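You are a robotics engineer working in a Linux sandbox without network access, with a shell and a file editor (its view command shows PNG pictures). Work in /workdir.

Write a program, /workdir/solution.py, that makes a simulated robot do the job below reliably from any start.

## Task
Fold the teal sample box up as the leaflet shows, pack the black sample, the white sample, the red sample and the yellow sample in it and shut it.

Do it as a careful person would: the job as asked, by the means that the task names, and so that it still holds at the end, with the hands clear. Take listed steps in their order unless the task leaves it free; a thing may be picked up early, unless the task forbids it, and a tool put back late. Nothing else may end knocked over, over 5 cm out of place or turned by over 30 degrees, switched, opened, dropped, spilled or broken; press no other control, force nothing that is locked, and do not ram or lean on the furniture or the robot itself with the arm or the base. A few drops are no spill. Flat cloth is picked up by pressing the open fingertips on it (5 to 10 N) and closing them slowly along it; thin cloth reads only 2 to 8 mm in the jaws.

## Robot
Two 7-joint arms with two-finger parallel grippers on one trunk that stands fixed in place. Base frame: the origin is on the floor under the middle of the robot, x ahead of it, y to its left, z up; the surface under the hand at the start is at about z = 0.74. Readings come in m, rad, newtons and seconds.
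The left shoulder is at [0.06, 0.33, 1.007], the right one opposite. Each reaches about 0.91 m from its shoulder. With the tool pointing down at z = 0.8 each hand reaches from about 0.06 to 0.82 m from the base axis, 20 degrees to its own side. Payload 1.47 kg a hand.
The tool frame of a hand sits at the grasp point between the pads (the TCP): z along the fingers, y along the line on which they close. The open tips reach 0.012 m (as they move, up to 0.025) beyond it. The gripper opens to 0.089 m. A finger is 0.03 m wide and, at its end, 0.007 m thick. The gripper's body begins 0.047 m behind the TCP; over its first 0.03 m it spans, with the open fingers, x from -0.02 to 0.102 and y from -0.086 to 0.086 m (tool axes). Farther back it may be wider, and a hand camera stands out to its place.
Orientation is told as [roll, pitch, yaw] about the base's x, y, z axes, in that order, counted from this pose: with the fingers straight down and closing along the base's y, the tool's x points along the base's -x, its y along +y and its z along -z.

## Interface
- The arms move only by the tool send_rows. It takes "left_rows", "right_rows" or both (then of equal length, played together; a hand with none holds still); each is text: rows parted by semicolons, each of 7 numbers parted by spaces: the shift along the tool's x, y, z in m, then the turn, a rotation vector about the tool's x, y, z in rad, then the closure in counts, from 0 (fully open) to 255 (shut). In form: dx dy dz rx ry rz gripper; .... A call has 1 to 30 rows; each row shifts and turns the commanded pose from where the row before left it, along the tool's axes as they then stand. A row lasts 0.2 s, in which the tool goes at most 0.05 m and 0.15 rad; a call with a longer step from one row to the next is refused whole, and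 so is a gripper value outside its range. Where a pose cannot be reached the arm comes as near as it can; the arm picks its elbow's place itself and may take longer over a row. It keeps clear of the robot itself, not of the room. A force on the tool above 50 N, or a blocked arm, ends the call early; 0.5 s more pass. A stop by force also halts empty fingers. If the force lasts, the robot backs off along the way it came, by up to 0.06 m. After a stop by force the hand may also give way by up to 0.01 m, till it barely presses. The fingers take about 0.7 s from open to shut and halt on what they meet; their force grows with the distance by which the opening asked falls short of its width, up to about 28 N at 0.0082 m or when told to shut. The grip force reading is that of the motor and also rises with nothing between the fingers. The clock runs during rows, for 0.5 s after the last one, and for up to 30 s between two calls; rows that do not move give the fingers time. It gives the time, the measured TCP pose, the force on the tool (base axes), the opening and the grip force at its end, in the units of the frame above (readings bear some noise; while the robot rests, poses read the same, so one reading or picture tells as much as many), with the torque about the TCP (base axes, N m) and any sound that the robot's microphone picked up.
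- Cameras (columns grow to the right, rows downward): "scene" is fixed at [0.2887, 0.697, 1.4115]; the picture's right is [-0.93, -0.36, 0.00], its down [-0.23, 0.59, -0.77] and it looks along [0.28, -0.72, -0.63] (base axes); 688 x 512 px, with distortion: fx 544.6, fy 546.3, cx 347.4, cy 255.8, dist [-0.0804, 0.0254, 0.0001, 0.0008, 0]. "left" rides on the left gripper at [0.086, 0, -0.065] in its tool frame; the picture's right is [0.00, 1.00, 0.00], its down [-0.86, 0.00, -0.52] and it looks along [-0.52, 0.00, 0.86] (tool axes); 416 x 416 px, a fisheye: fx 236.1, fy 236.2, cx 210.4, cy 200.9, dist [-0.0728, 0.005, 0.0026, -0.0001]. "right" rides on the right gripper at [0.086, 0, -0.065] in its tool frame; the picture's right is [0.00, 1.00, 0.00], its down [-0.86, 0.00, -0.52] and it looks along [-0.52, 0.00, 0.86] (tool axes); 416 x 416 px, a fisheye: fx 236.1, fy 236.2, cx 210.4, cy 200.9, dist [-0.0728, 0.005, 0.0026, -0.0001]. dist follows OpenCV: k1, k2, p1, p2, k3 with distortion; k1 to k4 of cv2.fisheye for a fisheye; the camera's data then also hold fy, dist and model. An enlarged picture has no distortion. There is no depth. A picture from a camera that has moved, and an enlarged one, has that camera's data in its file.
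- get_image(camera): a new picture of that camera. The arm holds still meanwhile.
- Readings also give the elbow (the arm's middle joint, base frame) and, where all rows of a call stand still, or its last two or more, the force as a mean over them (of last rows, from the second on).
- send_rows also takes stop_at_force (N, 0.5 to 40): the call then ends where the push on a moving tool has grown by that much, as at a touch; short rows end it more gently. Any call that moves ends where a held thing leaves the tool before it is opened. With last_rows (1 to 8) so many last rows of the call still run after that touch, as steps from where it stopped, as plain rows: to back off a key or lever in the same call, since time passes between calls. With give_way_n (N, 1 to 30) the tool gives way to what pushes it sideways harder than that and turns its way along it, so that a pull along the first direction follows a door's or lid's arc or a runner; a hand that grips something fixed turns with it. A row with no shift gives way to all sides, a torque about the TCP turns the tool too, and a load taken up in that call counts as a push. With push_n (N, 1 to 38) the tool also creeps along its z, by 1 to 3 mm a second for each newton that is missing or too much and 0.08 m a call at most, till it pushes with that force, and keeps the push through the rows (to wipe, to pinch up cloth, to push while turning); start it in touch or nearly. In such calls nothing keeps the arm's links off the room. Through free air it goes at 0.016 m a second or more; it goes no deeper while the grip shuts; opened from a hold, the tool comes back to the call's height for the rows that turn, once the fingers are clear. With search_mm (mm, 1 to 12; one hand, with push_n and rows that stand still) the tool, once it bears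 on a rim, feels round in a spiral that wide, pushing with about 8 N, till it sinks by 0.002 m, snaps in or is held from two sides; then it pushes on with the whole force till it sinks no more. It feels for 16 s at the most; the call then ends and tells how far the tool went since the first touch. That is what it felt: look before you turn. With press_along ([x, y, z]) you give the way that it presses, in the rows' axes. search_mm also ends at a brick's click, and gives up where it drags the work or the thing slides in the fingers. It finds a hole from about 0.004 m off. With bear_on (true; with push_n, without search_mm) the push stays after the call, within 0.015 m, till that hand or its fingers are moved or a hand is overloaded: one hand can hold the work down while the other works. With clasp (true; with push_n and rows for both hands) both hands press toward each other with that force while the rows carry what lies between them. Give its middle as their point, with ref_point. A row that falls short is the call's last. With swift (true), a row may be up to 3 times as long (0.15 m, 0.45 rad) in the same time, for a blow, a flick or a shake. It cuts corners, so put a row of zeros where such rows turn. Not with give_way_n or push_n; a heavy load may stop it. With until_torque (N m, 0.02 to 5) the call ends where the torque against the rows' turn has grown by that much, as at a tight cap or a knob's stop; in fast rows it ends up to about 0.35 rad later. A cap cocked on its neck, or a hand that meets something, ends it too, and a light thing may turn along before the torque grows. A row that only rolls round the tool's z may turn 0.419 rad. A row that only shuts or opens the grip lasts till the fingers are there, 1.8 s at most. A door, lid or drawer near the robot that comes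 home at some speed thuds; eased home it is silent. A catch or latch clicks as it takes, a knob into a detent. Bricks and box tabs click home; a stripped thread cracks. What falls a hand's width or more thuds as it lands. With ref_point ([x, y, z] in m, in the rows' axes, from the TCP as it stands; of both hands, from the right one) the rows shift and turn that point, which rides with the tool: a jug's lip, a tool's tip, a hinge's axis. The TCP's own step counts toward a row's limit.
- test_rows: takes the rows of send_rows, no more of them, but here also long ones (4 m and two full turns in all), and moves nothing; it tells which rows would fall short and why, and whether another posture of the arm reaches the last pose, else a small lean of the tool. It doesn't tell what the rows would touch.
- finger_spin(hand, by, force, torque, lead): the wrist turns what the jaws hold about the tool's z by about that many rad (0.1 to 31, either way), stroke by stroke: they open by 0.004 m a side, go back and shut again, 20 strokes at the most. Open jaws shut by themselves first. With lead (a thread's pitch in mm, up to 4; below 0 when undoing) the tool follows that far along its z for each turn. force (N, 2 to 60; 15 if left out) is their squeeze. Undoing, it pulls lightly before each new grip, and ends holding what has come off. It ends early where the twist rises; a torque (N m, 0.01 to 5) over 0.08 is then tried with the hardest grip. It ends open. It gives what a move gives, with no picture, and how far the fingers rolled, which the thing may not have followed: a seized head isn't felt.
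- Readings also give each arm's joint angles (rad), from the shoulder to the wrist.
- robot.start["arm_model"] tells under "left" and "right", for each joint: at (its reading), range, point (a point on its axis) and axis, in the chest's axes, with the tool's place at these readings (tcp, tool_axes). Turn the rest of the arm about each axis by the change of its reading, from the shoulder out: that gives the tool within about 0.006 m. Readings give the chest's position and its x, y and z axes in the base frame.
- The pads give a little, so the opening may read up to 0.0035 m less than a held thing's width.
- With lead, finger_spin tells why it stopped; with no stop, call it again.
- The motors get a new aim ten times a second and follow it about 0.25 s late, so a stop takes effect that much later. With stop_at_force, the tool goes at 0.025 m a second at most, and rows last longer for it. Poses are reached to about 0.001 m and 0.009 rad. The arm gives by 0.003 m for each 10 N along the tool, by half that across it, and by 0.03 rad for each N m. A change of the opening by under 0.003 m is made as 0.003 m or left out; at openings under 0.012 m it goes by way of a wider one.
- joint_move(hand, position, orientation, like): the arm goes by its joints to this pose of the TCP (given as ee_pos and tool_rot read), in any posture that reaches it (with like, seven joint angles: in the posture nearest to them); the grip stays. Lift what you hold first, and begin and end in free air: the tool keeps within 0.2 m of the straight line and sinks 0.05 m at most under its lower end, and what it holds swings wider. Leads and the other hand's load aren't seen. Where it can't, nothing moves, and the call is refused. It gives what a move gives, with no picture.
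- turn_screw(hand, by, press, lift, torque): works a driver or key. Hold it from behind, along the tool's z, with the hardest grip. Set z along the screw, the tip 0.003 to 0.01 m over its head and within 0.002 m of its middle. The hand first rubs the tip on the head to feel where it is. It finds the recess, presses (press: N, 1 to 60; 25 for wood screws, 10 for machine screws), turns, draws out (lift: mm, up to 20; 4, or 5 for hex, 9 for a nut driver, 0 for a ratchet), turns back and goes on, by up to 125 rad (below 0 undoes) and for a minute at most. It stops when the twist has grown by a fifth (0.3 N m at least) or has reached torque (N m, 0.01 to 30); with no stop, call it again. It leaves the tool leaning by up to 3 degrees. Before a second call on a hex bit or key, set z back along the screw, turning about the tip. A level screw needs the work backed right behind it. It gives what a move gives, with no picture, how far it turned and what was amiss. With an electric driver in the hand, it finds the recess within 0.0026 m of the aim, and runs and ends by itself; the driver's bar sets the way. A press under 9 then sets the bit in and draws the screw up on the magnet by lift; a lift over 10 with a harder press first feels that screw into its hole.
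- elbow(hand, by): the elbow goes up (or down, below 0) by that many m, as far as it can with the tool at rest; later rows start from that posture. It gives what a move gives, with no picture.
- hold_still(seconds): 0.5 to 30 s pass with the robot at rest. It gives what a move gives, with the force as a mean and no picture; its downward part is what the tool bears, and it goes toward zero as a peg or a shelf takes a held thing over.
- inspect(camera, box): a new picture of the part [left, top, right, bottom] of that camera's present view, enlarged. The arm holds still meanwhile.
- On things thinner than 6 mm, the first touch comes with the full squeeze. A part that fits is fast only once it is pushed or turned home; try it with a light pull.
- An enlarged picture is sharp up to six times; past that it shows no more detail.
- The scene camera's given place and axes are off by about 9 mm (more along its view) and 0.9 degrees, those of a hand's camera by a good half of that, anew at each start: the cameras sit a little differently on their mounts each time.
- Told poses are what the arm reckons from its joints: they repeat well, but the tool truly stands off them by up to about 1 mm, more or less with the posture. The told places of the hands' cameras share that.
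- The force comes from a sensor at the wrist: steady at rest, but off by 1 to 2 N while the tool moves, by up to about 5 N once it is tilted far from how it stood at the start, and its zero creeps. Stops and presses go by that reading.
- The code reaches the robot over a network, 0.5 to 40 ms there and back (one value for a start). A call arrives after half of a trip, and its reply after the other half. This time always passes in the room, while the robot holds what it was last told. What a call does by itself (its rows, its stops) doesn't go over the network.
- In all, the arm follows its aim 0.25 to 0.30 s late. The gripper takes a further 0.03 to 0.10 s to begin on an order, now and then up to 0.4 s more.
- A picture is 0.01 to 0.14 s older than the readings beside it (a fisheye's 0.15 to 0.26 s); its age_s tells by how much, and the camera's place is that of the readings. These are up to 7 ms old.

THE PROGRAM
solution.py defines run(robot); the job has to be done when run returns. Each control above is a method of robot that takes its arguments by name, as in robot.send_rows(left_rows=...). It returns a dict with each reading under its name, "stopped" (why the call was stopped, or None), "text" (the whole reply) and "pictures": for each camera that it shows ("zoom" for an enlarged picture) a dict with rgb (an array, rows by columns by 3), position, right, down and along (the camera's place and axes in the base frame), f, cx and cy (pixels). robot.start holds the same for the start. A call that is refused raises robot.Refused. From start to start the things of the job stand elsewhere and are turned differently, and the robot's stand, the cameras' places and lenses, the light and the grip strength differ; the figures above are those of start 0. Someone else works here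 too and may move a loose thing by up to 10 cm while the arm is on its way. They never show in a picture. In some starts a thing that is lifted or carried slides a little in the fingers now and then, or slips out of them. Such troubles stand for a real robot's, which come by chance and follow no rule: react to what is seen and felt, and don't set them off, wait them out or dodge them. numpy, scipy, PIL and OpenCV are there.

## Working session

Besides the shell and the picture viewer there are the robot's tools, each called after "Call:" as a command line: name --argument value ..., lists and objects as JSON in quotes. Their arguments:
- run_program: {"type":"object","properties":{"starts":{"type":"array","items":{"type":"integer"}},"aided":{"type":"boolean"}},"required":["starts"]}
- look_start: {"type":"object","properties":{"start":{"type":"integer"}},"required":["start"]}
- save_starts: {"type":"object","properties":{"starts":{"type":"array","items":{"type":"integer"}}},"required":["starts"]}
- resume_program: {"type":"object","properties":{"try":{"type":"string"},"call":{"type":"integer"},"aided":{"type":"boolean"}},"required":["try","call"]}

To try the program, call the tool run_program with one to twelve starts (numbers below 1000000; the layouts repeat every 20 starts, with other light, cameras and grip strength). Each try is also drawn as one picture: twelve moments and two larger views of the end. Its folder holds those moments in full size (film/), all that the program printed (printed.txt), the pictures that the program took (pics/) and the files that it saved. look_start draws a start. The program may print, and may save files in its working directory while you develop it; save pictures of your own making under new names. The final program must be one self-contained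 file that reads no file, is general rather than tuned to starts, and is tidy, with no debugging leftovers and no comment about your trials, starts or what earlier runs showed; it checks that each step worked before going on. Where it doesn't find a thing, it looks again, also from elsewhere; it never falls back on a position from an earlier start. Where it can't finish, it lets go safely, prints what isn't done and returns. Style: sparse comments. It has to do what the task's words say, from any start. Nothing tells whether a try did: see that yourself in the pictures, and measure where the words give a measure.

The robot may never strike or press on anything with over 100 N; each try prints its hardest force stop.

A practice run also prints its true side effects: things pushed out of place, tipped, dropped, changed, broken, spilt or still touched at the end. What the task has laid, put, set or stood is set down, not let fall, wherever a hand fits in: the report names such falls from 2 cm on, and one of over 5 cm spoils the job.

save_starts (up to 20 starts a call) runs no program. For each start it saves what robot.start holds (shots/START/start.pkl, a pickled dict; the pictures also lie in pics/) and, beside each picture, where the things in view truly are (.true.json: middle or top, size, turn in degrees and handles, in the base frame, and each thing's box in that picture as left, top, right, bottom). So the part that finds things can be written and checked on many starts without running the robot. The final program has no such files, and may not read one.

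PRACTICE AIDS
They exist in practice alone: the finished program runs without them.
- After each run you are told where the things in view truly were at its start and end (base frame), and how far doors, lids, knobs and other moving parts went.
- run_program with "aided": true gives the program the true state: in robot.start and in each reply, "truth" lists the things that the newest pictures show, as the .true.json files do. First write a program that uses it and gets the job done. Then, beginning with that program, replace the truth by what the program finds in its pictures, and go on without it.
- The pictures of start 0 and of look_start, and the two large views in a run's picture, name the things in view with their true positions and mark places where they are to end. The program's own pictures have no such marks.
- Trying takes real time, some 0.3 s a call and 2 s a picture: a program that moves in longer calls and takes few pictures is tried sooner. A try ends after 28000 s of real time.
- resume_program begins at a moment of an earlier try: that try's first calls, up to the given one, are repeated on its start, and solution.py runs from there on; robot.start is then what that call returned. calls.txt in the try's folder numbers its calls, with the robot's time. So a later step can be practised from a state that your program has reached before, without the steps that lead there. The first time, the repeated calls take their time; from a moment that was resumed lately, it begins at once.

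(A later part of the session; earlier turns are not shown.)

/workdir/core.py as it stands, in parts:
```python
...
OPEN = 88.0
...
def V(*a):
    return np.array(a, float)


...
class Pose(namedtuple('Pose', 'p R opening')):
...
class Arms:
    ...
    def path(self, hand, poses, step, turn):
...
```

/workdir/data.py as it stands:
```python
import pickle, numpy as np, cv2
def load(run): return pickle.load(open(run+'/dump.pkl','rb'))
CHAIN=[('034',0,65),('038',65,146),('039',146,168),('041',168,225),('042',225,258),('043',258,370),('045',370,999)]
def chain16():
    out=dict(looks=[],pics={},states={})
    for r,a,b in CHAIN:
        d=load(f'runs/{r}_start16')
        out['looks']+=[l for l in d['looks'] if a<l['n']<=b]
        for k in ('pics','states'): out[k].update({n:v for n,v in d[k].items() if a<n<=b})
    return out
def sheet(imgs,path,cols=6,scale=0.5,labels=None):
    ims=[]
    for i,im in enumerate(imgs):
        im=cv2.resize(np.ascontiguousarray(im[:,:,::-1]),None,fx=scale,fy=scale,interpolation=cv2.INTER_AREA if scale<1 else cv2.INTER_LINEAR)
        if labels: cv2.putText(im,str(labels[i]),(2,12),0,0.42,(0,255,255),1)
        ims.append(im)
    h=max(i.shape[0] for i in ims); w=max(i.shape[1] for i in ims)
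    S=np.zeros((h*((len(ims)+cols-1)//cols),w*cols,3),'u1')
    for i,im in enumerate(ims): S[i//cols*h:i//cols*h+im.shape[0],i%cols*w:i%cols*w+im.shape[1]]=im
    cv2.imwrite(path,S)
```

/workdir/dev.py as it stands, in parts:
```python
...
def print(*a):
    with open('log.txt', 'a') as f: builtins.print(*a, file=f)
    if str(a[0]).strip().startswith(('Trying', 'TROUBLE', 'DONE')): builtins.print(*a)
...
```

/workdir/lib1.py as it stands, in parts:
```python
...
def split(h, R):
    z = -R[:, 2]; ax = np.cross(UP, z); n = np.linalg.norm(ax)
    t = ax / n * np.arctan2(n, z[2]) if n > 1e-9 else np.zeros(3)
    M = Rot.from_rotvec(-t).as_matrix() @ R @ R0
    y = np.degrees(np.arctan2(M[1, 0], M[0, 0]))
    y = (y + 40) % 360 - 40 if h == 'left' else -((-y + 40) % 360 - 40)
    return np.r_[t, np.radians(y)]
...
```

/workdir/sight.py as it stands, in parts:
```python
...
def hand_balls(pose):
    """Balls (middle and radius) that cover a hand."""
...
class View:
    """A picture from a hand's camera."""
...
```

```bash
cd /workdir && sed -n 400,760p job.py; cat main.py
```

```text
    def astride(self, angle, tilt, depth):
        """One finger outside the upright front wall, the other against the inner wall, which hangs at this angle."""
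        q = V(0, -76.5, 49.5) + 6.8 * W(185) + depth * W(angle) + 1.5 * W(angle - 90)
        opening = (q[1] + 78) / cos(tilt) if tilt > 0 else (q - V(0, -78, 50)) @ U(tilt)
        return self.box.tip(q, lean(-Y, tilt) @ camera_toward(X), opening, Y)

    def pinch(self):
        """Squeeze and rock the inner wall flat against the front wall; tell whether it went home."""
        hand = self.front_hand
        self.arms.grip(hand, 0)
        for _ in range(3):
            if self.arms.pose(hand).opening > 11.5:
                self.note(hand)
                self.arms.go(hand, *[self.astride(270, tilt, 41).opened(0) for tilt in (-6, 4)], turn=2)
        home = self.arms.pose(hand).opening < 11.5
        self.arms.grip(hand, 30 if home else 55)
        self.arms.shift(hand, 70 * UP, step=10)
        return home

    def roll(self):
        """Bring the inner wall over and down between the fingers."""
        hand = self.front_hand

        def over(a, bent):
            angle = a + bent
            tilt = np.interp(angle, (195, 262), (40, 0))
            q = V(0, -76.5, 1.5) + 48 * W(a) + 6.8 * W(a + min(bent, 90)) + 35 * W(angle) + 1.5 * W(angle - 90)
            q -= U(tilt) * np.interp(angle, (125, 155), (7, 0))
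            opening = (q[1] + 78) / cos(tilt) + np.interp(angle, (180, 215), (6, 0)) if angle > 180 else 62
            return self.box.tip(q, lean(-Y, tilt) @ camera_toward(X), min(opening, 62), Y)
        for _ in self.till('front wall', 80):
            self.hold_base()
            self.hover(hand, 0, -130, X, 160, 62)
            start = (self.angles['front wall'] - 7, self.angles['wall top'] + 1)
            clear = over(*start).moved(self.box.R @ (-20 * Y))
            self.arms.go(hand, clear.moved(40 * UP))
            self.arms.feel(hand, clear)
            self.arms.go(hand, *[over(*s) for s in steps(start, (55, 58), (75, 70), (90, 85), (90, 120), size=4)], step=4)
            self.note(hand)
            self.arms.go(hand, *[self.astride(*s) for s in ((225, 15, 37), (235, 2, 40), (245, -8, 42))], step=2, turn=3)
            self.note(hand)
            for s in ((252, -7, 42), (258, -4, 42), (264, -1, 41), (270, 2, 41)):
                self.arms.go(hand, self.astride(*s), step=1.5, turn=1)
            self.note(hand)
            if self.pinch():
                self.angles.update(dict.fromkeys(ROLLED, 90.0))
                self.hover(hand, 0, -71, X)
                self.look(hand, 'front wall')
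            else:
                self.hover(hand, 0, -130, X, 160, 62)
                self.look(hand, 'front wall', 'wall top', 'inner wall')
        self.lock()

    def lock(self):
        """Press on the rolled wall till both tabs have clicked into the base."""
        hand = self.front_hand
        for x in (0, 35, -15):
            self.hover(hand, x, -72, X)
            seat = self.box.tip((x, -72, 52), camera_toward(X))
            self.arms.go(hand, seat.moved(25 * UP))
            self.arms.press(hand, seat, 20)
            self.arms.shift(hand, 30 * UP, step=10)
            self.hover(hand, 0, -71, X)
            self.look(hand, 'front wall')
            if self.angles['front wall'] < 85:
                raise Trouble('the front wall is not locked')
            if self.arms.clicks >= 2:
                self.angles.update(dict.fromkeys(ROLLED, 90.0))
                self.locked = ROLLED
                return
            around = self.astride(270, 0, 41).opened(34)
            self.arms.go(hand, around.moved(55 * UP))
            self.arms.feel(hand, around)
            self.pinch()
        raise Trouble('the tabs do not click home')

    def back_ears(self):
        self.release()
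        self.hover(self.lid_hand, 0, 170, Y)
        self.hold_base()
        self.ears(self.lid_hand, 'back')

    def lid_pusher(self, x, length, wall, lid=0.0, bite=4.0, camera=1):
        tilt = np.interp(wall, (0, 70), (45, 35))
        if lid == 0:
            return pusher(self.box, V(x, 76.5, 1.5), Y, length, wall, tilt, 14, bite, camera)
        return pusher(self.box, V(x, 76.5, 49.6), Y, length - 48.1, 90 + lid, tilt, 14, bite, camera)

    def raise_lid(self, x, length, gap, hold):
        hand = self.lid_hand

        def at(wall, lid=0.0, bite=4.0):
            return self.off_table(self.lid_pusher(x, length, wall, lid, bite, -1))
        for _ in self.till('back wall', 25):
            self.bring(INSET, self.station - 70)
            self.hover(hand, 0, 240, -Y)
            self.look(hand, 'back wall', shift=12)
            self.line_up(hand, 280)
            self.hold_base()
            start = max(self.angles['back wall'] - 1, 0)
            way = [at(*s) for s in steps((start, 0), (90, 0), (90, 20), size=4)]
            self.arms.go(hand, at(start, 0, -gap).moved(70 * UP))
            self.arms.feel(hand, at(start, 0, -gap))
            self.arms.go(hand, *way, step=10)
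            self.arms.wait(hold)
            self.note(hand)
            way = [at(*s) for s in steps((90, 20), (90, 0), (40, 0), size=10)]
            self.arms.go(hand, *way, way[-1].moved(self.box.R @ V(0, 40, 30)), step=15)
            self.angles.update({'back wall': 42, 'lid': 5})
            self.arms.travel(hand, self.box.tip((0, 200, 250), camera_toward(X)), height=250)
            self.look(hand, 'back wall')

    def back_wall(self):
        """Crease the back wall, then lay the lid down again as a backing for its wings and flap."""
        hand = self.lid_hand
        self.raise_lid(-55, 232.5, 16, 0.5)
        self.hold_base()
        self.arms.travel(hand, self.box.tip((0, 200, 250), camera_toward(X)), height=250)

        def at(a):
            return self.box.tip(V(0, 76.5, 1.5) + 175 * U(a) + (1.5 + 7 * sin(a)) * U(a + 90), camera_toward(X))
        self.arms.go(hand, at(self.angles['back wall'] + 14))
        self.arms.go(hand, *[at(a) for a in steps(self.angles['back wall'] + 14, 5)], step=10)
        self.arms.press(hand, at(0), 8)
        self.arms.wait(10)
        self.arms.shift(hand, 50 * UP, step=10)
        self.hover(hand, 0, 260, X)
        self.angles.update({'back wall': 3, 'lid': 2})
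        self.look(hand, 'back wall')

    def flap(self):
        hand = self.lid_hand
        for _ in self.till('flap', 30):
            self.bring(INSET, self.station - 70)
            self.hover(hand, 0, 310, Y)
            self.line_up(hand, 290, within=7)
            self.hold(self.front_hand, 0, 205, 25, camera=X)
            self.look(hand, shift=12)
            self.fold(hand, self.box, V(-56, 267.7, 1.5), Y, 41.3, self.angles['flap'], 100, camera=1)
            self.hover(hand, 0, 310, Y)
            self.angles['flap'] = 48
            self.look(hand, 'flap')

    def wings(self):
        hinges = {end: V(82 * s, 230, 1.5) for end, s in ENDS.items()}
        if self.lid_held:
            self.hold(self.front_hand, 0, 160, 25, camera=X)
        self.seesaw('far wing', self.front_hand, self.lid_hand, 152, hinges['far'], 41, self.station - 70)
        for end in ('far', 'near'):
            if end == 'near':
                self.clear_of_robot(self.lid_hand, 230, 122.6, self.station - 70)
            self.hold(self.front_hand, 0, 160, 25, camera=X)
            self.stand_up(end + ' wing', self.lid_hand, hinges[end], 41, 90.5, 159)

    def open_box(self):
        self.hold_base()
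        self.raise_lid(-60, 192, 45, 12)
        self.arms.travel(self.lid_hand, self.box.tip((0, 200, 250), camera_toward(X)), height=250)
        self.line_up(self.lid_hand, 0, 118, self.station, within=12)
        self.release()
        self.park(self.lid_hand)
        self.hover(self.front_hand, 0, -20, -Y, 160)
        self.look(self.front_hand, 'back wall', shift=15)
        self.park(self.front_hand)

    def grasp_pose(self, hand, sample, height, opening):
        """Fingers across the sample's length, the camera outward, leaning to the shoulder as far as the reach needs."""
        d = sample.origin - shoulder(hand)
        camera = sample.R[:, 1] * np.sign(sample.R[:, 1] @ rz(heading(d) + SIDE[hand] * 70)[:, 0])
        for tilt in range(0, 31, 2):
            Q = lean(-rz(heading(d))[:, 0], tilt) @ camera_toward(camera)
            pose = Frame(sample.origin, np.eye(3)).tip((0, 0, 0), Q, opening)
            if spare_reach(hand, pose.moved(-pose.R[:, 2] * 110)) > 15:
                break
        return pose.moved(-pose.R[:, 2] * height)

    def reach_for(self, name):
        """Come close over a sample, following it if it has been moved."""
        height, misses = 110, 0
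        for attempt in range(12):
            old = self.samples[name]
            hand = 'left' if old.origin[1] > 0 else 'right'
            pose = self.grasp_pose(hand, old, height, OPEN).moved(((0, 0, 0), (-70, 0, 70), (40, 60 * SIDE[hand], 70))[misses % 3])
            far = np.linalg.norm((pose.p - self.arms.aim[hand].p)[:2]) > 130
            self.arms.travel(hand, within_reach(hand, pose), height=200 * far)
            found = self.eyes.find_sample(self.eyes.view(hand), name, self.table, old.origin)
            self.samples[name] = found or old
            if found and np.linalg.norm(found.origin - old.origin) < (15 if height < 100 else 5 * (attempt > 3)):
                return hand
            misses = 0 if found else misses + 1
            height = 40 if found and height > 100 else 110
            if misses and misses % 3 == 0:
                self.park(hand)
                strength, sample = self.spot_samples(self.overview(430 - 40 * misses)).get(name, (0, None))
                self.samples[name] = sample if strength > 0.8 * SURE[name] else old
        raise Trouble(f'the {name} sample is not to be found')

    def take(self, name):
        for _ in range(3):
            hand = self.reach_for(name)
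            sample = self.samples[name]
            opening = 69 if np.abs(self.box.local(sample.origin)).max() < 85 else 80
            slant = np.hypot(*self.grasp_pose(hand, sample, 0, 60).R[:2, 2])
            pose = self.grasp_pose(hand, sample, 14 * slant - 14.5, 60)
            self.arms.go(hand, self.grasp_pose(hand, sample, 12, opening), step=20)
            blocked = self.arms.go(hand, pose.opened(opening), step=5, touch=6)
            if not blocked:
                self.arms.grip(hand, GRIP)
            self.note(hand)
            if not blocked and abs(self.arms.pose(hand).opening - 60) < 4:
                self.carried = name, hand, pose.opened(GRIP)
                self.arms.shift(hand, -pose.R[:, 2] * 65, step=12, carrying=True)
                return hand
            self.arms.grip(hand, opening)
            self.arms.shift(hand, -pose.R[:, 2] * 65, step=12)
        raise Trouble(f'the {name} sample cannot be gripped')

    def stow(self, hand, name):
        """Carry the sample round the lid and set it down level in its place."""
        held = self.arms.aim[hand]
        pitch = np.degrees(np.arcsin(held.R[2, 0]))

        def at(height):
            put = self.box.tip((*SLOTS[name], 7 + height), camera_toward(-Y), 60)
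            return put.turned(put.p + put.R[:, 2] * overhang(60), rot(put.R[:, 1], pitch)).opened(GRIP)
        if np.linalg.norm((held.p - self.box.origin)[:2]) > 120:
            height = 200 if hand == self.lid_hand else 130
            beside = within_reach(hand, at(height).moved(self.box.R @ ((130 - SLOTS[name][0]) * X)))
            turning = V(beside.p[0], 380 * SIDE[hand], beside.p[2])
            self.arms.go(hand, held._replace(p=turning), beside._replace(p=turning), beside, step=30, carrying=True)
        self.arms.go(hand, at(130), step=30, carrying=True)
        box = self.box
        self.look(hand, shift=20)
        if np.linalg.norm(self.box.origin - box.origin) < 7 and abs(self.box.yaw - box.yaw) < 3:
            self.box = box
        self.arms.go(hand, at(130), at(55), step=20, carrying=True)
        if not self.arms.go(hand, at(22), step=5, touch=4, carrying=True):
            self.arms.go(hand, at(-3), step=2, touch=2, carrying=True)
        self.note(hand, round(self.arms.pose(hand).p[2] - at(0).p[2], 1))
        if self.arms.pose(hand).p[2] > at(13).p[2] or self.arms.pose(hand).opening < 56:
            raise Trouble(f'the {name} sample does not reach its place')
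        self.arms.grip(hand, 66)
        self.carried = None
        self.samples[name] = Frame(self.box.world((*SLOTS[name], 21)), rz(self.box.yaw))
        self.arms.shift(hand, 60 * UP, step=10)
        self.arms.shift(hand, 70 * UP)

    def pack(self, name):
        hand = self.take(name)
        self.stow(hand, name)
        lying = self.eyes.lying_sample(self.eyes.view(hand), self.samples[name].origin)
        self.note(hand, lying and np.round(self.box.local(lying.origin)))
        if lying and self.box.local(lying.origin)[2] > 36:
            raise Trouble(f'the {name} sample does not lie flat in the box')
        self.park(hand)

    def tuck(self):
        """One hand brings the lid over; the other takes it by the flap and leads the flap and the wings inside."""
        lid_hand, hand = self.lid_hand, self.front_hand
        self.arms.travel(hand, self.box.tip((0, -190, 200), camera_toward(-Y)), height=170)

        def behind(wall, lid=0.0):
            return self.lid_pusher(-40, 192, wall, lid, 3)

        def on_flap(lid, flap, off=0.0):
            angle = 90 + lid + flap
            axis = np.interp(angle, (188, 275), (92, 120))
            corner = V(0, 76.5, 49.6) + 143.1 * U(90 + lid) + 24 * U(angle) + (4.5 + off) * U(angle - 90)
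            return self.box.tip(corner + 12 * U(axis + 90) - 3 * U(axis), lean(Y, 90 - axis) @ camera_toward(-Y))

        def backstop(off):
            return pusher(self.box, V(0, 76.5 + off, 1.5), Y, 48, 90, low=9, camera=1)
        start = self.angles['back wall'] - 4
        self.arms.travel(lid_hand, behind(start).moved(self.box.R @ (55 * Y)), height=240)
        self.arms.feel(lid_hand, behind(start))
        self.arms.go(lid_hand, *[behind(*s) for s in steps((start, 0), (90, 0), (90, 51), size=4)], step=10)
        self.note(lid_hand)
        self.arms.go(hand, on_flap(50, 48, 30))
        self.arms.go(hand, *[on_flap(*s) for s in steps((50, 48), (51, 76))], step=6)
        self.arms.go(lid_hand, behind(90, 51).moved(self.box.R @ V(0, 15, 15)), backstop(30).moved(100 * UP), backstop(30), step=20)
        self.arms.go(lid_hand, backstop(0), step=4)
        self.note(hand)
        self.arms.go(hand, *[on_flap(*s) for s in steps((51, 76), (56, 90), (62, 104), (69, 112), size=3)], step=6)
        self.note(hand)
        self.arms.go(hand, *[on_flap(*s) for s in steps((69, 112), (74, 110), (76, 106), size=2)], step=4)
        self.note(hand)
        self.arms.go(hand, on_flap(76, 106, 8), on_flap(76, 106, 15).moved(10 * UP), step=3)
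        self.arms.shift(hand, 40 * UP, step=15)

    def shut(self):
        hand = self.front_hand
        self.arms.travel(hand, self.box.tip((0, -20, 170 if self.angles['lid'] < 25 else 250), camera_toward(-Y)), height=250)
        self.look(hand, 'back wall', shift=20)
        if self.angles['lid'] < 70:
            self.tuck()
        self.arms.go(hand, self.box.tip((0, -45, 100), camera_toward(-Y)), step=15)
        self.arms.feel(hand, self.box.tip((0, -45, 52), camera_toward(-Y)), step=3, limit=8)
        self.arms.wait(5)
        self.note(hand)
        self.arms.shift(hand, 20 * UP, step=5)
        self.arms.shift(self.lid_hand, self.box.R @ V(0, 20, 0), step=10)
        self.park(self.lid_hand)
        self.hover(hand, 0, -20, -Y, 160)
        tucked = {'lid': 91, 'flap': 88, 'near wing': 95, 'far wing': 95}
        self.angles.update({'back wall': 88, **tucked})
        self.look(hand, *tucked)
        if self.angles['back wall'] + self.angles['lid'] < 174 or min(self.angles[name] for name in tucked) < 40:
            raise Trouble('the lid does not stay shut')
        self.park(hand)

    def let_go(self):
        """Put back a sample that is still held, and take both hands out of the work."""
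        if self.carried:
            (name, hand, taken), self.carried = self.carried, None
            self.arms.grip(hand, GRIP)
            if self.arms.pose(hand).opening > 56:
                self.arms.travel(hand, taken.moved(25 * UP), height=230)
                self.arms.go(hand, taken, step=2, touch=2)
            else:
                self.samples[name] = Frame(V(*self.arms.pose(hand).p[:2], SAMPLE_TOP), np.eye(3))
        for hand in sorted(SIDE, key=lambda hand: hand == self.holder):
            if self.arms.pose(hand).opening > self.arms.aim[hand].opening + 4:
                self.arms.grip(hand, min(self.arms.pose(hand).opening + 9, OPEN))
            self.arms.go(hand, within_reach(hand, self.arms.aim[hand].above(130)), step=10)
            if self.table:
                self.park(hand)
        self.holder, self.lid_held = None, False

    def recover(self, creases):
        self.let_go()
        if self.box and self.eyes.mount:
            self.arms.travel(self.front_hand, self.box.tip((0, 20, 260), camera_toward(X), OPEN), height=260)
            self.look(self.front_hand, *[name for name in CREASES if name.endswith(creases)], shift=40)
            self.park(self.front_hand)

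    def stages(self):
        """Each stage's name, its method, and the creases that it may leave at any angle."""
        return [('laying the blank at the table edge', self.set_up, ()),
                ('folding the sides', self.sides, ('side', 'ear')),
                ('folding the front ears', self.front_ears, ('front ear',)),
                ('raising the front wall', self.front_wall, ('front wall',)),
                ('creasing its top', self.wall_top, ('front wall', 'wall top')),
                ('rolling the inner wall in', self.roll, ('front wall', 'wall top', 'inner wall')),
                ('folding the back ears', self.back_ears, ('back ear',)),
                ('raising the back wall', self.back_wall, ('back wall',)),
                ('folding the flap', self.flap, ('back wall', 'flap')),
                ('folding the wings', self.wings, ('back wall', 'wing')),
                ('raising the lid', self.open_box, ('back wall',)),
                *[(f'packing the {name} sample', partial(self.pack, name), ('back wall',)) for name in SLOTS],
                ('shutting the lid', self.shut, ('back wall', 'lid', 'flap'))]

    def attempt(self, name, stage, creases):
        for left in (2, 1, 0):
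            try:
                return stage()
            except Trouble as trouble:
                if not left:
                    raise
                print(f'Trying {name} again: {trouble}.')
                self.recover(creases)


def run(robot):
    job = Job(robot)
    stages = job.stages()
    for done, stage in enumerate(stages):
        try:
            job.attempt(*stage)
        except Trouble as trouble:
            print(f'Stopped: {trouble}. Not done: {", ".join(name for name, *_ in stages[done:])}.')
            with suppress(Trouble):
                job.let_go()
            return
    print('The box is folded, packed and shut.')
```

```bash
cd /workdir && cat core.py; cat vt.py; cat ends.py; ls runs/067_start202 | head; ls runs/067_start202/pics | head -100
```

```text
"""Fold a roll-end mailer box, pack four samples in it and shut it. Lengths are in mm, angles in degrees."""
from collections import namedtuple
from contextlib import suppress
from functools import partial

import cv2
import numpy as np
from scipy.spatial.transform import Rotation

X, Y, UP = np.eye(3)
TABLE = 740.0
DOWN = np.diag([-1.0, 1.0, -1.0])
SIDE = {'left': 1, 'right': -1}
OTHER = {'left': 'right', 'right': 'left'}
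OPEN = 88.0


class Trouble(Exception):
    pass


def V(*a):
    return np.array(a, float)


def sin(a):
    return np.sin(np.radians(a))


def cos(a):
    return np.cos(np.radians(a))


def heading(v):
    return np.degrees(np.arctan2(v[1], v[0]))


def wrap(a, period=360):
    return (a + period / 2) % period - period / 2


def rot(axis, a):
    return Rotation.from_rotvec(np.asarray(axis, float) * np.radians(a)).as_matrix()


def rz(a):
    return rot(UP, a)


def lean(toward, a):
    return rot(np.cross(UP, toward), a)


def camera_toward(d):
    return rz(heading(-d))


def overhang(opening):
    """How far the fingertips reach beyond the TCP."""
    return np.sqrt(55.0 ** 2 - (opening / 2 - 9.0) ** 2) - 30.04


class Pose(namedtuple('Pose', 'p R opening')):
    def moved(self, d):
        return self._replace(p=self.p + d)

    def turned(self, about, R):
        return Pose(about + R @ (self.p - about), R @ self.R, self.opening)

    def opened(self, opening):
        return self._replace(opening=opening)

    def above(self, height):
        return self.moved(UP * max(0, TABLE + height + overhang(self.opening) - self.p[2]))


class Frame:
    """A frame on the table, mirrored where the lid lies to the robot's right."""

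    def __init__(self, origin, R):
        self.origin, self.R = np.asarray(origin, float), R
        self.mirror = 1 if np.linalg.det(R) > 0 else -1
        self.yaw = heading(R[:, 0])

    @staticmethod
    def flat(x, y, yaw=0.0, mirror=1):
        return Frame((x, y, TABLE), rz(yaw) @ np.diag([1.0, mirror, 1.0]))

    def world(self, q):
        return self.origin + np.asarray(q, float) @ self.R.T

    def local(self, p):
        return (np.asarray(p, float) - self.origin) @ self.R

    def moved(self, d):
        return Frame(self.origin + d, self.R)

    def turned(self, about, R):
        return Frame(about + R @ (self.origin - about), R @ self.R)

    def tip(self, q, Q, opening=0.0, finger=None):
        """Pose with the fingertips' middle at q, or else the pad's end of the finger that lies toward `finger`."""
        T = Q @ DOWN
        q = np.asarray(q, float) - T[:, 2] * overhang(opening)
        if finger is not None:
            q = q - np.sign(T[:, 1] @ finger) * T[:, 1] * opening / 2
        return Pose(self.world(q), self.R @ T @ np.diag([1.0, self.mirror, 1.0]), opening)


def shoulder(hand):
    return V(60, 330 * SIDE[hand], 1007)


def spare_reach(hand, pose):
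    d = pose.p - 269 * pose.R[:, 2] - shoulder(hand)
    along = d @ pose.R[:, 2]
    return 649 - np.hypot(along, np.sqrt(d @ d - along ** 2) - 76)


def within_reach(hand, pose):
    """The pose, drawn toward the shoulder as far as the arm's length asks."""
    back = (shoulder(hand) - pose.p) * (1, 1, 0)
    return pose.moved(back / np.linalg.norm(back) * 1.4 * max(0, 15 - spare_reach(hand, pose)))


def roomy(hand, pose):
    """The pose, leant away from the shoulder about the fingertips where the elbow could not bend enough for it."""
    wrist = pose.p - 269 * pose.R[:, 2] - shoulder(hand)
    lack = 226 - np.linalg.norm(wrist)
    if lack < 1:
        return pose
    axis = np.cross(wrist, pose.R[:, 2])
    return pose.turned(pose.p + pose.R[:, 2] * overhang(pose.opening), rot(axis / np.linalg.norm(axis), 0.2 * lack))


def attitude(hand, pose, wrist=0.0):
    """Lean (a rotation vector) and yaw of a pose; the yaw is the one nearest to this angle of the last joint."""
    tilt = np.cross(UP, -pose.R[:, 2])
    size = np.linalg.norm(tilt)
    tilt = tilt / max(size, 1e-9) * np.degrees(np.arctan2(size, -pose.R[2, 2]))
    middle = heading(pose.p - shoulder(hand)) + SIDE[hand] * (172 + wrist)
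    return np.r_[tilt, middle + wrap(heading((rot(tilt, -1) @ pose.R @ DOWN)[:, 0]) - middle)]


class Arms:
    """Moves the hands through absolute poses."""

    def __init__(self, robot):
        self.robot = robot
        self.now = dict(robot.start)
        self.aim = {h: self.pose(h) for h in SIDE}
        self.clicks = 0

    def call(self, name, **arguments):
        try:
            reply = getattr(self.robot, name)(**arguments)
        except self.robot.Refused as error:
            raise Trouble(f'a call was refused: {error}')
        self.now.update(reply)
        self.clicks += reply['text'].count('click')
        return reply

    def pose(self, hand):
        R = Rotation.from_euler('xyz', self.now[hand + '_tool_rot']).as_matrix() @ DOWN
        return Pose(V(*self.now[hand + '_ee_pos']) * 1000, R, min(max(self.now[hand + '_grip_width'] * 1000, 0), OPEN))

    def force(self, hand):
        return V(*self.now[hand + '_ft_force'])

    def wait(self, seconds):
        self.call('hold_still', seconds=seconds)

    def path(self, hand, poses, step, turn):
        last = self.aim[hand]
        before = attitude(hand, last, np.degrees(self.now[hand + '_joint angles'][6]))
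        path = []
        for pose in map(partial(roomy, hand), poses):
            after = attitude(hand, pose)
            change = after - before
            swing = np.linalg.norm(change[:3]) + abs(change[3])
            rows = int(np.ceil(max(np.linalg.norm(pose.p - last.p) / step, swing / turn, 1e-6)))
            for f in np.arange(1, rows + 1) / rows:
                a = before + f * change
                path.append(Pose(last.p + f * (pose.p - last.p), rot(a[:3], 1) @ rz(a[3]) @ DOWN,
                                 last.opening + f * (pose.opening - last.opening)))
            last, before = pose, after
        return path

    def rows(self, hand, path):
        rows = []
        for a, b in zip([self.aim[hand]] + path, path):
            step = np.r_[a.R.T @ (b.p - a.p) / 1000, Rotation.from_matrix(a.R.T @ b.R).as_rotvec()]
            closure = int(np.clip(round((88.9 - b.opening) / 0.351), 0, 255)) if b.opening > 0.5 else 255
            rows.append(' '.join(f'{v:.6f}' for v in step) + f' {closure}')
        return '; '.join(rows)

    def go(self, hand, *poses, step=40.0, turn=7.5, touch=None, carrying=False):
        """Go through the poses; with `touch`, stop at that force and tell whether something was met."""
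        path = self.path(hand, poses, step, turn)
        options = {'stop_at_force': touch} if touch else {}
        while path:
            part = path[:30]
            reply = self.call('send_rows', **{hand + '_rows': self.rows(hand, part)}, **options)
            stopped = reply['stopped']
            if not stopped and 'out of reach' not in reply['text']:
                self.aim[hand], path = part[-1], path[30:]
                continue
            row = min(int(stopped.split()[3]), len(part)) if stopped and stopped.split()[3].isdigit() else 1
            self.aim[hand] = self.pose(hand).opened(part[row - 1].opening)
            if not stopped:
                raise Trouble(f'the {hand} hand cannot reach a pose')
            other, wanted = OTHER[hand], self.aim[OTHER[hand]]
            self.aim[other] = self.pose(other).opened(wanted.opening)
            if 'as much as was asked' not in stopped and 'left the tool' not in stopped:
                raise Trouble(stopped)
            # A stop sets both hands' aims to where they stand; a hand that held the card has to press again.
            if np.linalg.norm(wanted.p - self.aim[other].p) > 2.5:
                self.go(other, wanted, step=2)
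            if 'as much as was asked' in stopped:
                return True
            if carrying:
                raise Trouble('a sample slipped out of the fingers')
            path = self.path(hand, path[row - 1:], step * 1.1, turn * 1.1)
        return False

    def shift(self, hand, d, **options):
        return self.go(hand, self.aim[hand].moved(d), **options)

    def grip(self, hand, opening):
        self.go(hand, self.aim[hand].opened(opening))

    def feel(self, hand, pose, step=5.0, limit=6):
        """Go slowly to a pose whose way has to be free."""
        if self.go(hand, pose, step=step, touch=limit) and np.linalg.norm(self.pose(hand).p - pose.p) > 3:
            raise Trouble(f'the {hand} hand met something on its way')

    def travel(self, hand, *poses, height, swing=80):
        way = [self.aim[hand].above(height)] + [pose.above(height) for pose in poses]
        self.go(hand, *way, poses[-1])
        if np.linalg.norm(self.pose(hand).p - self.aim[hand].p) > 4:
            self.aim[hand] = self.pose(hand).opened(poses[-1].opening)
            self.go(hand, poses[-1])
        self.unwind(hand, swing)

    def unwind(self, hand, limit):
        """Where the elbow has swung out beyond the limit, take the upright posture again, well above the work."""
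        pose, joints = self.aim[hand], np.degrees(self.now[hand + '_joint angles'])
        bearing = SIDE[hand] * heading(pose.p - shoulder(hand))
        if max(abs(joints[0] + bearing), abs(joints[2])) > limit:
            like = np.radians([-bearing, -10, 0, joints[3], 0, 60, SIDE[hand] * attitude(hand, pose)[3] - 180 - bearing])
            self.go(hand, within_reach(hand, pose.above(220)))
            with suppress(Trouble):
                self.call('joint_move', hand=hand, position=self.now[hand + '_ee_pos'], orientation=self.now[hand + '_tool_rot'], like=like.tolist())
                self.aim[hand] = self.pose(hand).opened(pose.opening)
            self.go(hand, pose)

    def settle(self, hand, pose):
        """Make up for the arm's giving way under load."""
        for _ in range(2):
            self.shift(hand, np.clip(pose.p - self.pose(hand).p, -4, 4), step=2)

    def press(self, hand, pose, newtons):
        self.feel(hand, pose.moved(12 * UP))
        self.wait(0.5)
        zero = self.force(hand)[2]
        if not self.go(hand, pose.moved(-6 * UP), step=1.5, touch=3):
            raise Trouble(f'the {hand} hand found nothing to press on')
        self.keep_pressing(hand, zero + newtons)
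        return zero

    def keep_pressing(self, hand, reading):
        for _ in range(5):
            missing = reading - self.force(hand)[2]
            if abs(missing) < 1.5:
                break
            self.shift(hand, -UP * np.clip(missing / 3.3, -3, 3), step=1.5)

    def rub(self, hand, pose, reading):
        """Move over the table to a pose in short steps, keeping the downward push."""
        for part in self.path(hand, [pose], 8, 2):
            height = self.aim[hand].p[2] - np.clip((reading - self.force(hand)[2]) / 4, -3, 3)
            self.go(hand, part._replace(p=V(*part.p[:2], height)), step=5)
import sys, time, pickle, numpy as np, cv2
from data import *
exec(''.join(open(p+'.py').read() for p in ('core','card','sight')))
src=open('dev.py').read(); exec(src[:src.index('class Dev')])
import builtins; print=builtins.print
class FakeArms:
    def set(s,p): s.p=p; s.aim={h:Pose(*p['poses'][h]) for h in SIDE}
    def call(s,name,camera): return {'pictures':{camera:s.p['pic']}}
    def pose(s,h): return Pose(*s.p['poses'][h])
A=FakeArms(); E=Eyes(A)
def view(p,laden=False):
    A.set(p)
    if laden: A.aim[p['cam']]=A.aim[p['cam']].opened(54)
    return E.view(p['cam'])
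def draw(v,state,scale=2):
    im=cv2.resize(v.picture['rgb'],None,fx=scale,fy=scale).copy(); w,P,o=E.model.edges(v,state); px,n,off=v.match(P,o,2)
    for q,f in zip(px,off): cv2.circle(im,tuple(int(round(((c+.5)*scale-.5)*16)) for c in q),16,(255,255,0) if np.isfinite(f) else (255,0,0),-1,cv2.LINE_AA,4)
    return im
def mk(B,angles): return {**dict.fromkeys(CREASES,0.0),**angles,'x':B.origin[0],'y':B.origin[1],'yaw':B.yaw,'mirror':B.mirror}
import sys,glob,cv2
from data import sheet
ims=[];lab=[]
for k in (-2,-1):
    for r in sys.argv[1:]:
        f=sorted((x for x in glob.glob(f'runs/{r}/pics/*.png') if 'scene' not in x),key=lambda x:int(x.split('/')[-1].split('_')[0]))
        ims.append(cv2.imread(f[k])[20:340,48:368,::-1]); lab.append(r[9:]+':'+f[k].split('/')[-1][:-4])
sheet(ims,'v/a.png',len(sys.argv)-1,0.75,lab)
calls.txt
film
film.png
pics
printed.txt
solution.py
000_left.json
000_left.png
000_right.json
000_right.png
000_scene.json
000_scene.png
006_left.json
006_left.png
007_right.json
007_right.png
010_left.json
010_left.png
011_right.json
011_right.png
015_right.json
015_right.png
029_right.json
029_right.png
032_right.json
032_right.png
034_right.json
034_right.png
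037_right.json
037_right.png
045_left.json
045_left.png
047_left.json
047_left.png
050_left.json
050_left.png
056_left.json
056_left.png
069_left.json
069_left.png
087_right.json
087_right.png
100_right.json
100_right.png
115_right.json
115_right.png
127_right.json
127_right.png
133_right.json
133_right.png
145_right.json
145_right.png
147_right.json
147_right.png
157_right.json
157_right.png
166_right.json
166_right.png
176_right.json
176_right.png
185_right.json
185_right.png
203_right.json
203_right.png
216_right.json
216_right.png
230_left.json
230_left.png
239_left.json
239_left.png
248_left.json
248_left.png
252_right.json
252_right.png
264_right.json
264_right.png
271_left.json
271_left.png
291_left.json
291_left.png
305_left.json
305_left.png
319_left.json
319_left.png
325_left.json
325_left.png
351_left.json
351_left.png
362_left.json
362_left.png
376_left.json
376_left.png
385_left.json
385_left.png
391_left.json
391_left.png
401_left.json
401_left.png
413_left.json
413_left.png
422_left.json
422_left.png
434_left.json
434_left.png
446_left.json
446_left.png
```

```bash
cd /workdir && cat data.py | head -60; ls runs/067_start202/pics/*.png | sed -n 48,90p; cat runs/067_start202/printed.txt | head -30; sed -n 478,548p runs/067_start202/calls.txt | cut -c1-160
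```

```text
import pickle, numpy as np, cv2
def load(run): return pickle.load(open(run+'/dump.pkl','rb'))
CHAIN=[('034',0,65),('038',65,146),('039',146,168),('041',168,225),('042',225,258),('043',258,370),('045',370,999)]
def chain16():
    out=dict(looks=[],pics={},states={})
    for r,a,b in CHAIN:
        d=load(f'runs/{r}_start16')
        out['looks']+=[l for l in d['looks'] if a<l['n']<=b]
        for k in ('pics','states'): out[k].update({n:v for n,v in d[k].items() if a<n<=b})
    return out
def sheet(imgs,path,cols=6,scale=0.5,labels=None):
    ims=[]
    for i,im in enumerate(imgs):
        im=cv2.resize(np.ascontiguousarray(im[:,:,::-1]),None,fx=scale,fy=scale,interpolation=cv2.INTER_AREA if scale<1 else cv2.INTER_LINEAR)
        if labels: cv2.putText(im,str(labels[i]),(2,12),0,0.42,(0,255,255),1)
        ims.append(im)
    h=max(i.shape[0] for i in ims); w=max(i.shape[1] for i in ims)
    S=np.zeros((h*((len(ims)+cols-1)//cols),w*cols,3),'u1')
    for i,im in enumerate(ims): S[i//cols*h:i//cols*h+im.shape[0],i%cols*w:i%cols*w+im.shape[1]]=im
    cv2.imwrite(path,S)
runs/067_start202/pics/422_left.png
runs/067_start202/pics/434_left.png
runs/067_start202/pics/446_left.png
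runs/067_start202/pics/454_right.png
runs/067_start202/pics/457_left.png
runs/067_start202/pics/459_left.png
runs/067_start202/pics/461_left.png
runs/067_start202/pics/465_left.png
runs/067_start202/pics/466_right.png
runs/067_start202/pics/469_left.png
runs/067_start202/pics/470_right.png
runs/067_start202/pics/472_left.png
runs/067_start202/pics/474_left.png
runs/067_start202/pics/476_left.png
runs/067_start202/pics/480_left.png
runs/067_start202/pics/481_right.png
runs/067_start202/pics/485_left.png
runs/067_start202/pics/486_right.png
runs/067_start202/pics/488_left.png
runs/067_start202/pics/490_left.png
runs/067_start202/pics/492_left.png
runs/067_start202/pics/496_left.png
runs/067_start202/pics/497_right.png
runs/067_start202/pics/500_left.png
runs/067_start202/pics/501_right.png
runs/067_start202/pics/503_left.png
runs/067_start202/pics/505_left.png
runs/067_start202/pics/507_left.png
runs/067_start202/pics/524_right.png
runs/067_start202/pics/527_left.png
runs/067_start202/pics/529_left.png
runs/067_start202/pics/531_left.png
runs/067_start202/pics/535_left.png
runs/067_start202/pics/536_right.png
runs/067_start202/pics/539_left.png
runs/067_start202/pics/540_right.png
runs/067_start202/pics/542_left.png
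runs/067_start202/pics/544_left.png
runs/067_start202/pics/546_left.png
runs/067_start202/pics/555_left.png
runs/067_start202/pics/562_left.png
runs/067_start202/pics/568_left.png
runs/067_start202/pics/570_left.png
Trying packing the black sample again: the right hand cannot reach a pose.
Trying packing the yellow sample again: a sample slipped out of the fingers.
The box is folded, packed and shut.
478 993.2 s send_rows
479 995.0 s send_rows
480 996.9 s send_rows
481 997.0 s get_image
482 997.0 s get_image
483 998.9 s send_rows
484 1000.9 s send_rows
485 1000.9 s get_image
486 1000.9 s get_image
487 1007.0 s send_rows
488 1007.0 s get_image
489 1009.1 s send_rows
490 1009.1 s get_image
491 1012.3 s send_rows
492 1012.3 s get_image
493 1013.7 s send_rows
494 1015.3 s send_rows
495 1016.2 s send_rows
496 1018.0 s send_rows
497 1024.6 s send_rows
498 1029.9 s send_rows
499 1031.3 s send_rows
500 1031.3 s get_image
501 1033.3 s send_rows
502 1035.2 s send_rows
503 1037.9 s send_rows
504 1038.9 s send_rows
505 1040.6 s send_rows
506 1041.6 s send_rows
507 1041.6 s get_image
508 1048.0 s send_rows
509 1048.7 s send_rows
510 1050.0 s joint_move
511 1050.8 s send_rows
512 1053.2 s send_rows
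513 1053.2 s get_image
514 1056.4 s send_rows
515 1056.4 s get_image
516 1057.8 s send_rows
517 1059.4 s send_rows
518 1060.5 s send_rows
519 1062.3 s send_rows
520 1068.9 s send_rows
521 1073.7 s send_rows
522 1075.6 s send_rows
523 1075.7 s get_image
524 1077.6 s send_rows
525 1079.6 s send_rows
526 1082.3 s send_rows
527 1083.3 s send_rows
528 1085.1 s send_rows
529 1086.0 s send_rows
530 1086.1 s get_image
531 1092.4 s send_rows
532 1094.4 s send_rows
533 1094.4 s get_image
534 1098.0 s send_rows
535 1098.0 s get_image
536 1099.3 s send_rows
537 1100.9 s send_rows
538 1102.1 s send_rows
539 1103.9 s send_rows
540 1109.3 s send_rows
541 1110.7 s send_rows
542 1110.7 s get_image
543 1112.6 s send_rows
544 1114.5 s send_rows
545 1117.7 s send_rows
546 1118.7 s send_rows
547 1120.5 s send_rows
548 1121.4 s send_rows
```

```bash
cd /workdir && python3 - <<'E'
import cv2,json
from data import sheet
r='runs/067_start202/pics/'
names=['006_left','010_left','457_left','459_left','461_left','465_left','469_left','472_left','474_left','476_left','480_left','485_left']
ims=[cv2.imread(r+n+'.png')[:,:,::-1] for n in names]
for n in names:
    j=json.load(open(r+n+'.json')); print(n, j.get('position'))
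sheet(ims,'v/a.png',4,0.8,names)
E
cat runs/067_start202/pics/457_left.json | head -40; ls shots | head -30 | tr '\n' ' '
```

```text
006_left [0.4686, 0.486, 1.1433]
010_left [0.6286, 0.4864, 1.1429]
457_left [0.734, 0.2515, 0.9519]
459_left [0.664, 0.252, 1.0221]
461_left [0.7156, 0.3209, 1.0216]
465_left [0.4687, 0.3963, 1.1435]
469_left [0.6287, 0.3967, 1.1428]
472_left [0.7338, 0.2527, 0.9514]
474_left [0.6652, 0.2513, 1.0218]
476_left [0.7154, 0.3207, 1.0214]
480_left [0.4699, 0.2747, 1.1431]
485_left [0.6301, 0.275, 1.1424]
{"position": [0.734, 0.2515, 0.9519], "right": [0.9994, -0.0002, 0.0353], "down": [-0.0185, -0.8527, 0.522], "along": [0.03, -0.5224, -0.8522], "f": 236.1, "cx": 210.4, "cy": 200.9, "fy": 236.2, "dist": [-0.0728, 0.005, 0.0026, -0.0001], "model": "fisheye", "age_s": 0.209}0 1 10 11 12 13 14 15 16 17 18 19 2 3 4 5 5000 5001 5002 5003 5004 5005 5006 5007 5008 5009 5010 5011 5012 5013 
```

View /workdir/v/a.png

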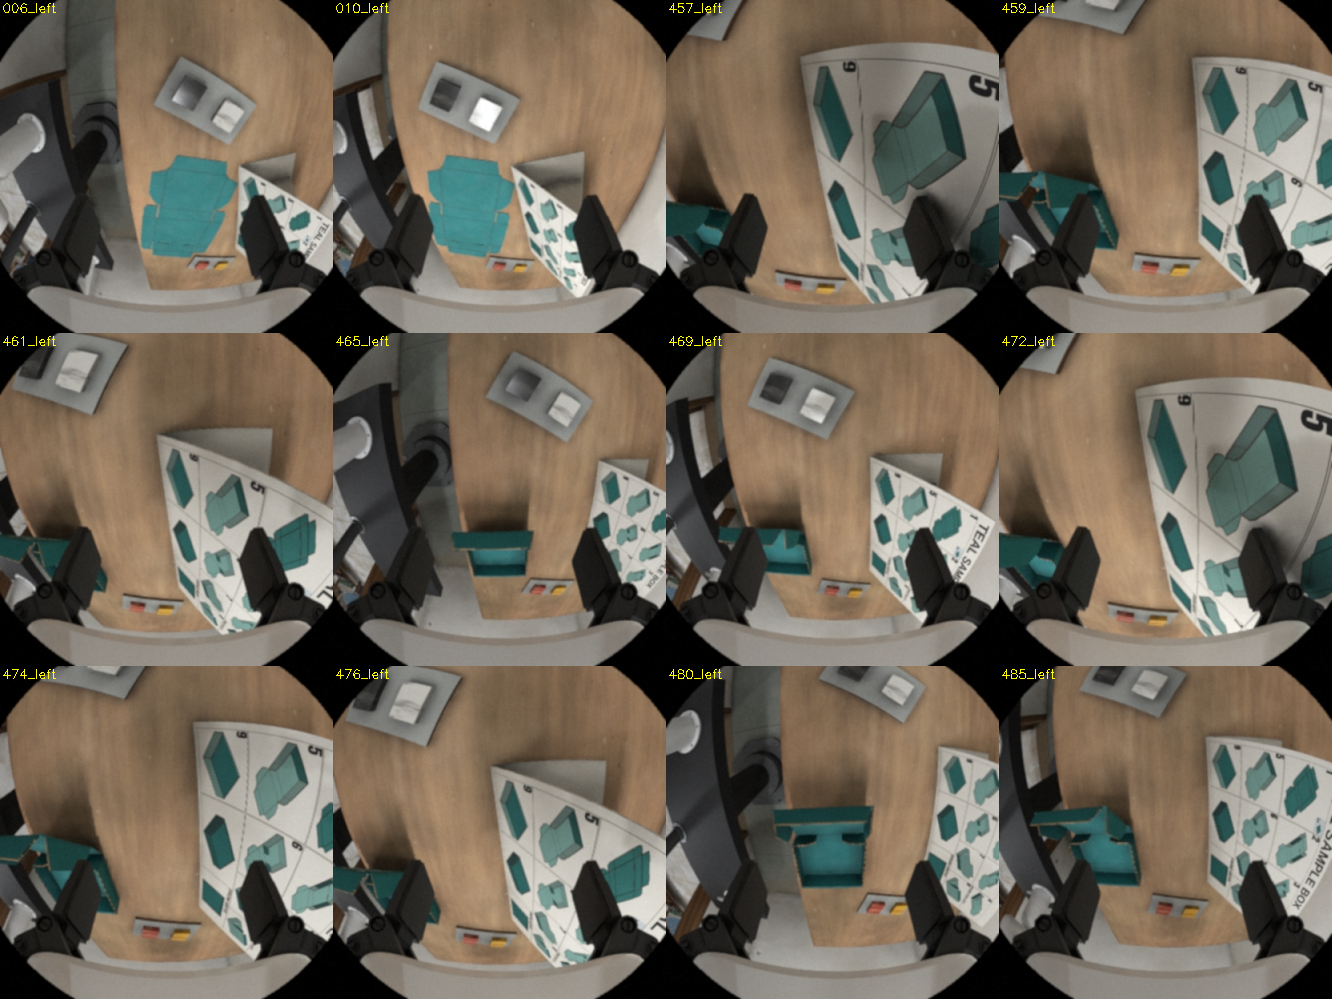

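```bash
cd /workdir && cat > ov.py <<'E'
from vt import *
import json, glob, os
def load_pic(path):
    j=json.load(open(path[:-4]+'.json')); j['rgb']=cv2.imread(path)[:,:,::-1].copy(); return j
def pose_of(j):
    C=np.array([j[k] for k in ('right','down','along')]).T
    M=np.array([[0,1,0],[-0.857,0,-0.515],[-0.515,0,0.857]]).T
    R=C@M.T; u,_,vt_=np.linalg.svd(R); R=u@vt_
    return Pose(V(*j['position'])*1000-R@V(86,0,-65),R,OPEN)
def mkview(path,other=None):
    j=load_pic(path); hand=path[:-4].split('_')[-1]
    body=np.median(j['rgb'][-4:,90:-90],(0,1))+1
    balls=hand_balls(pose_of(j))+(hand_balls(pose_of(load_pic(other))) if other else [])
    return View(hand,j,body[1]/body,np.zeros(6),balls)
def overviews(run):
    """list of (left path,right path) pairs taken from overview height"""
    fs=sorted((f for f in glob.glob(f'runs/{run}/pics/*.png') if 'scene' not in f and not f.split('/')[-1].startswith('000')),key=lambda x:int(x.split('/')[-1].split('_')[0]))
    out=[]
    for a,b in zip(fs,fs[1:]):
        if a.endswith('left.png') and b.endswith('right.png'):
            za,zb=(json.load(open(f[:-4]+'.json'))['position'] for f in (a,b))
            if abs(za[2]-1.143)<.015 and abs(zb[2]-1.143)<.015 and abs(za[0]-zb[0])<.02: out.append((a,b))
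    return out
def truth(start):
    T={}
    for f in glob.glob(f'shots/{start%20}/pics/*.true.json'):
        for t in (lambda d:d if isinstance(d,list) else d.get('things',d))(json.load(open(f))):
            T[t['name']]=t
    return T
if __name__=='__main__':
    for r in sorted(os.listdir('runs')):
        o=overviews(r)
        if o: print(r,len(o),end='; ')
    print(); print(truth(2))
E
python3 ov.py | cut -c1-2500; ls shots/2/pics
```

```text
033_start16 1; 034_start16 1; 046_start26 2; 046_start32 6; 046_start38 2; 047_start21 2; 047_start23 2; 047_start28 2; 047_start29 2; 047_start30 2; 047_start35 2; 047_start46 2; 047_start58 2; 048_start30 2; 049_start30 2; 050_start29 2; 050_start32 2; 057_start57 2; 058_start57 2; 059_start48 2; 059_start78 2; 060_start63 2; 060_start66 2; 060_start71 18; 060_start72 2; 066_start71 4; 066_start92 2; 067_start200 2; 067_start201 2; 067_start202 10; 067_start204 2; 
{'teal sample box': {'name': 'teal sample box', 'centre': [0.505, -0.062, 0.741], 'size': [0.173, 0.153, 0.003], 'yaw': -9.0, 'tilt': 0, 'foot_top_z': [0.74, 0.743], 'box': [61, 115, 142, 213]}, 'black sample': {'name': 'black sample', 'centre': [0.507, 0.409, 0.761], 'size': [0.06, 0.05, 0.018], 'yaw': -118.0, 'tilt': 0, 'foot_top_z': [0.752, 0.77], 'box': [327, 155, 363, 194]}, 'teal sample box inside': {'name': 'teal sample box inside', 'top': [0.505, -0.06, 0.743], 'size': [0.146, 0.116], 'yaw': -9.0}, 'white sample': {'name': 'white sample', 'centre': [0.592, 0.364, 0.761], 'size': [0.06, 0.05, 0.018], 'yaw': -118.0, 'tilt': 0, 'foot_top_z': [0.752, 0.77], 'box': [299, 196, 335, 229]}, 'red sample': {'name': 'red sample', 'centre': [0.615, -0.298, 0.761], 'size': [0.06, 0.05, 0.018], 'yaw': -103.0, 'tilt': 0, 'foot_top_z': [0.752, 0.77], 'box': [23, 207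, 45, 232]}, 'yellow sample': {'name': 'yellow sample', 'centre': [0.709, -0.319, 0.761], 'size': [0.06, 0.05, 0.018], 'yaw': -103.0, 'tilt': 0, 'foot_top_z': [0.752, 0.77], 'box': [30, 235, 53, 258]}, 'teal sample box left lid wing': {'name': 'teal sample box left lid wing', 'centre': [0.435, 0.15, 0.741], 'handles': [[0.423, 0.163, 0.741]], 'moves': 'turns', 'axis': [0.15, 0.99, 0.0], 'pivot': [0.453, 0.145, 0.741], 'now': 0.0, 'shut_open': [90.0, 0.0], 'box': [169, 114, 248, 144]}, 'teal sample box inner wall': {'name': 'teal sample box inner wall', 'centre': [0.482, -0.215, 0.741], 'handles': [[0.479, -0.23, 0.741]], 'moves': 'turns', 'axis': [-0.99, 0.15, 0.0], 'pivot': [0.485, -0.191, 0.741], 'now': 0.0, 'shut_open': [90.0, 0.0], 'box': [27, 122, 63, 199]}, 'teal sample box left front ear': {'name': 'teal sample box left front ear', 'centre': [0.38, -0.146, 0.741], 'handles': [[0.386, -0.17, 0.741]], 'moves': 'turns', 'axis': [-0.99, 0.15, 0.0], 'pivot': [0.384, -0.117, 0.741], 'now': -0.0, 'shut_open': [90.0, 0.0], 'box': [42, 98, 73, 130]}, 'teal sample box wall top': {'name': 'teal sample box wall top', 'centre': [0.486, -0.188, 0.741], 'moves': 'turns', 'axis': [-0.99, 0.15, 0.0], 'pivot': [0.486, -0.185, 0.741], 'now': -0.0, 'shut_open': [90.0, 0.0], 'box': [41, 124, 64, 199]}, 'teal sample box lid': {'name': 'teal sample box lid', 'centre': [0.534, 0.133, 0.741], 'moves': 'turns', 'axis': [0.99, -0.15, 0.0], 'pivot': [0.523, 0.062, 0.741], 'now': 0.0, 'shut_open': [90.0, 0.0], 'box': [161, 133, 252, 223]}, 'teal sample box left back ear': {'name': 'teal sample box left back ear', 'centre': [
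000_left.json
000_left.png
000_left.true.json
000_right.json
000_right.png
000_right.true.json
000_scene.json
000_scene.png
000_scene.true.json
```

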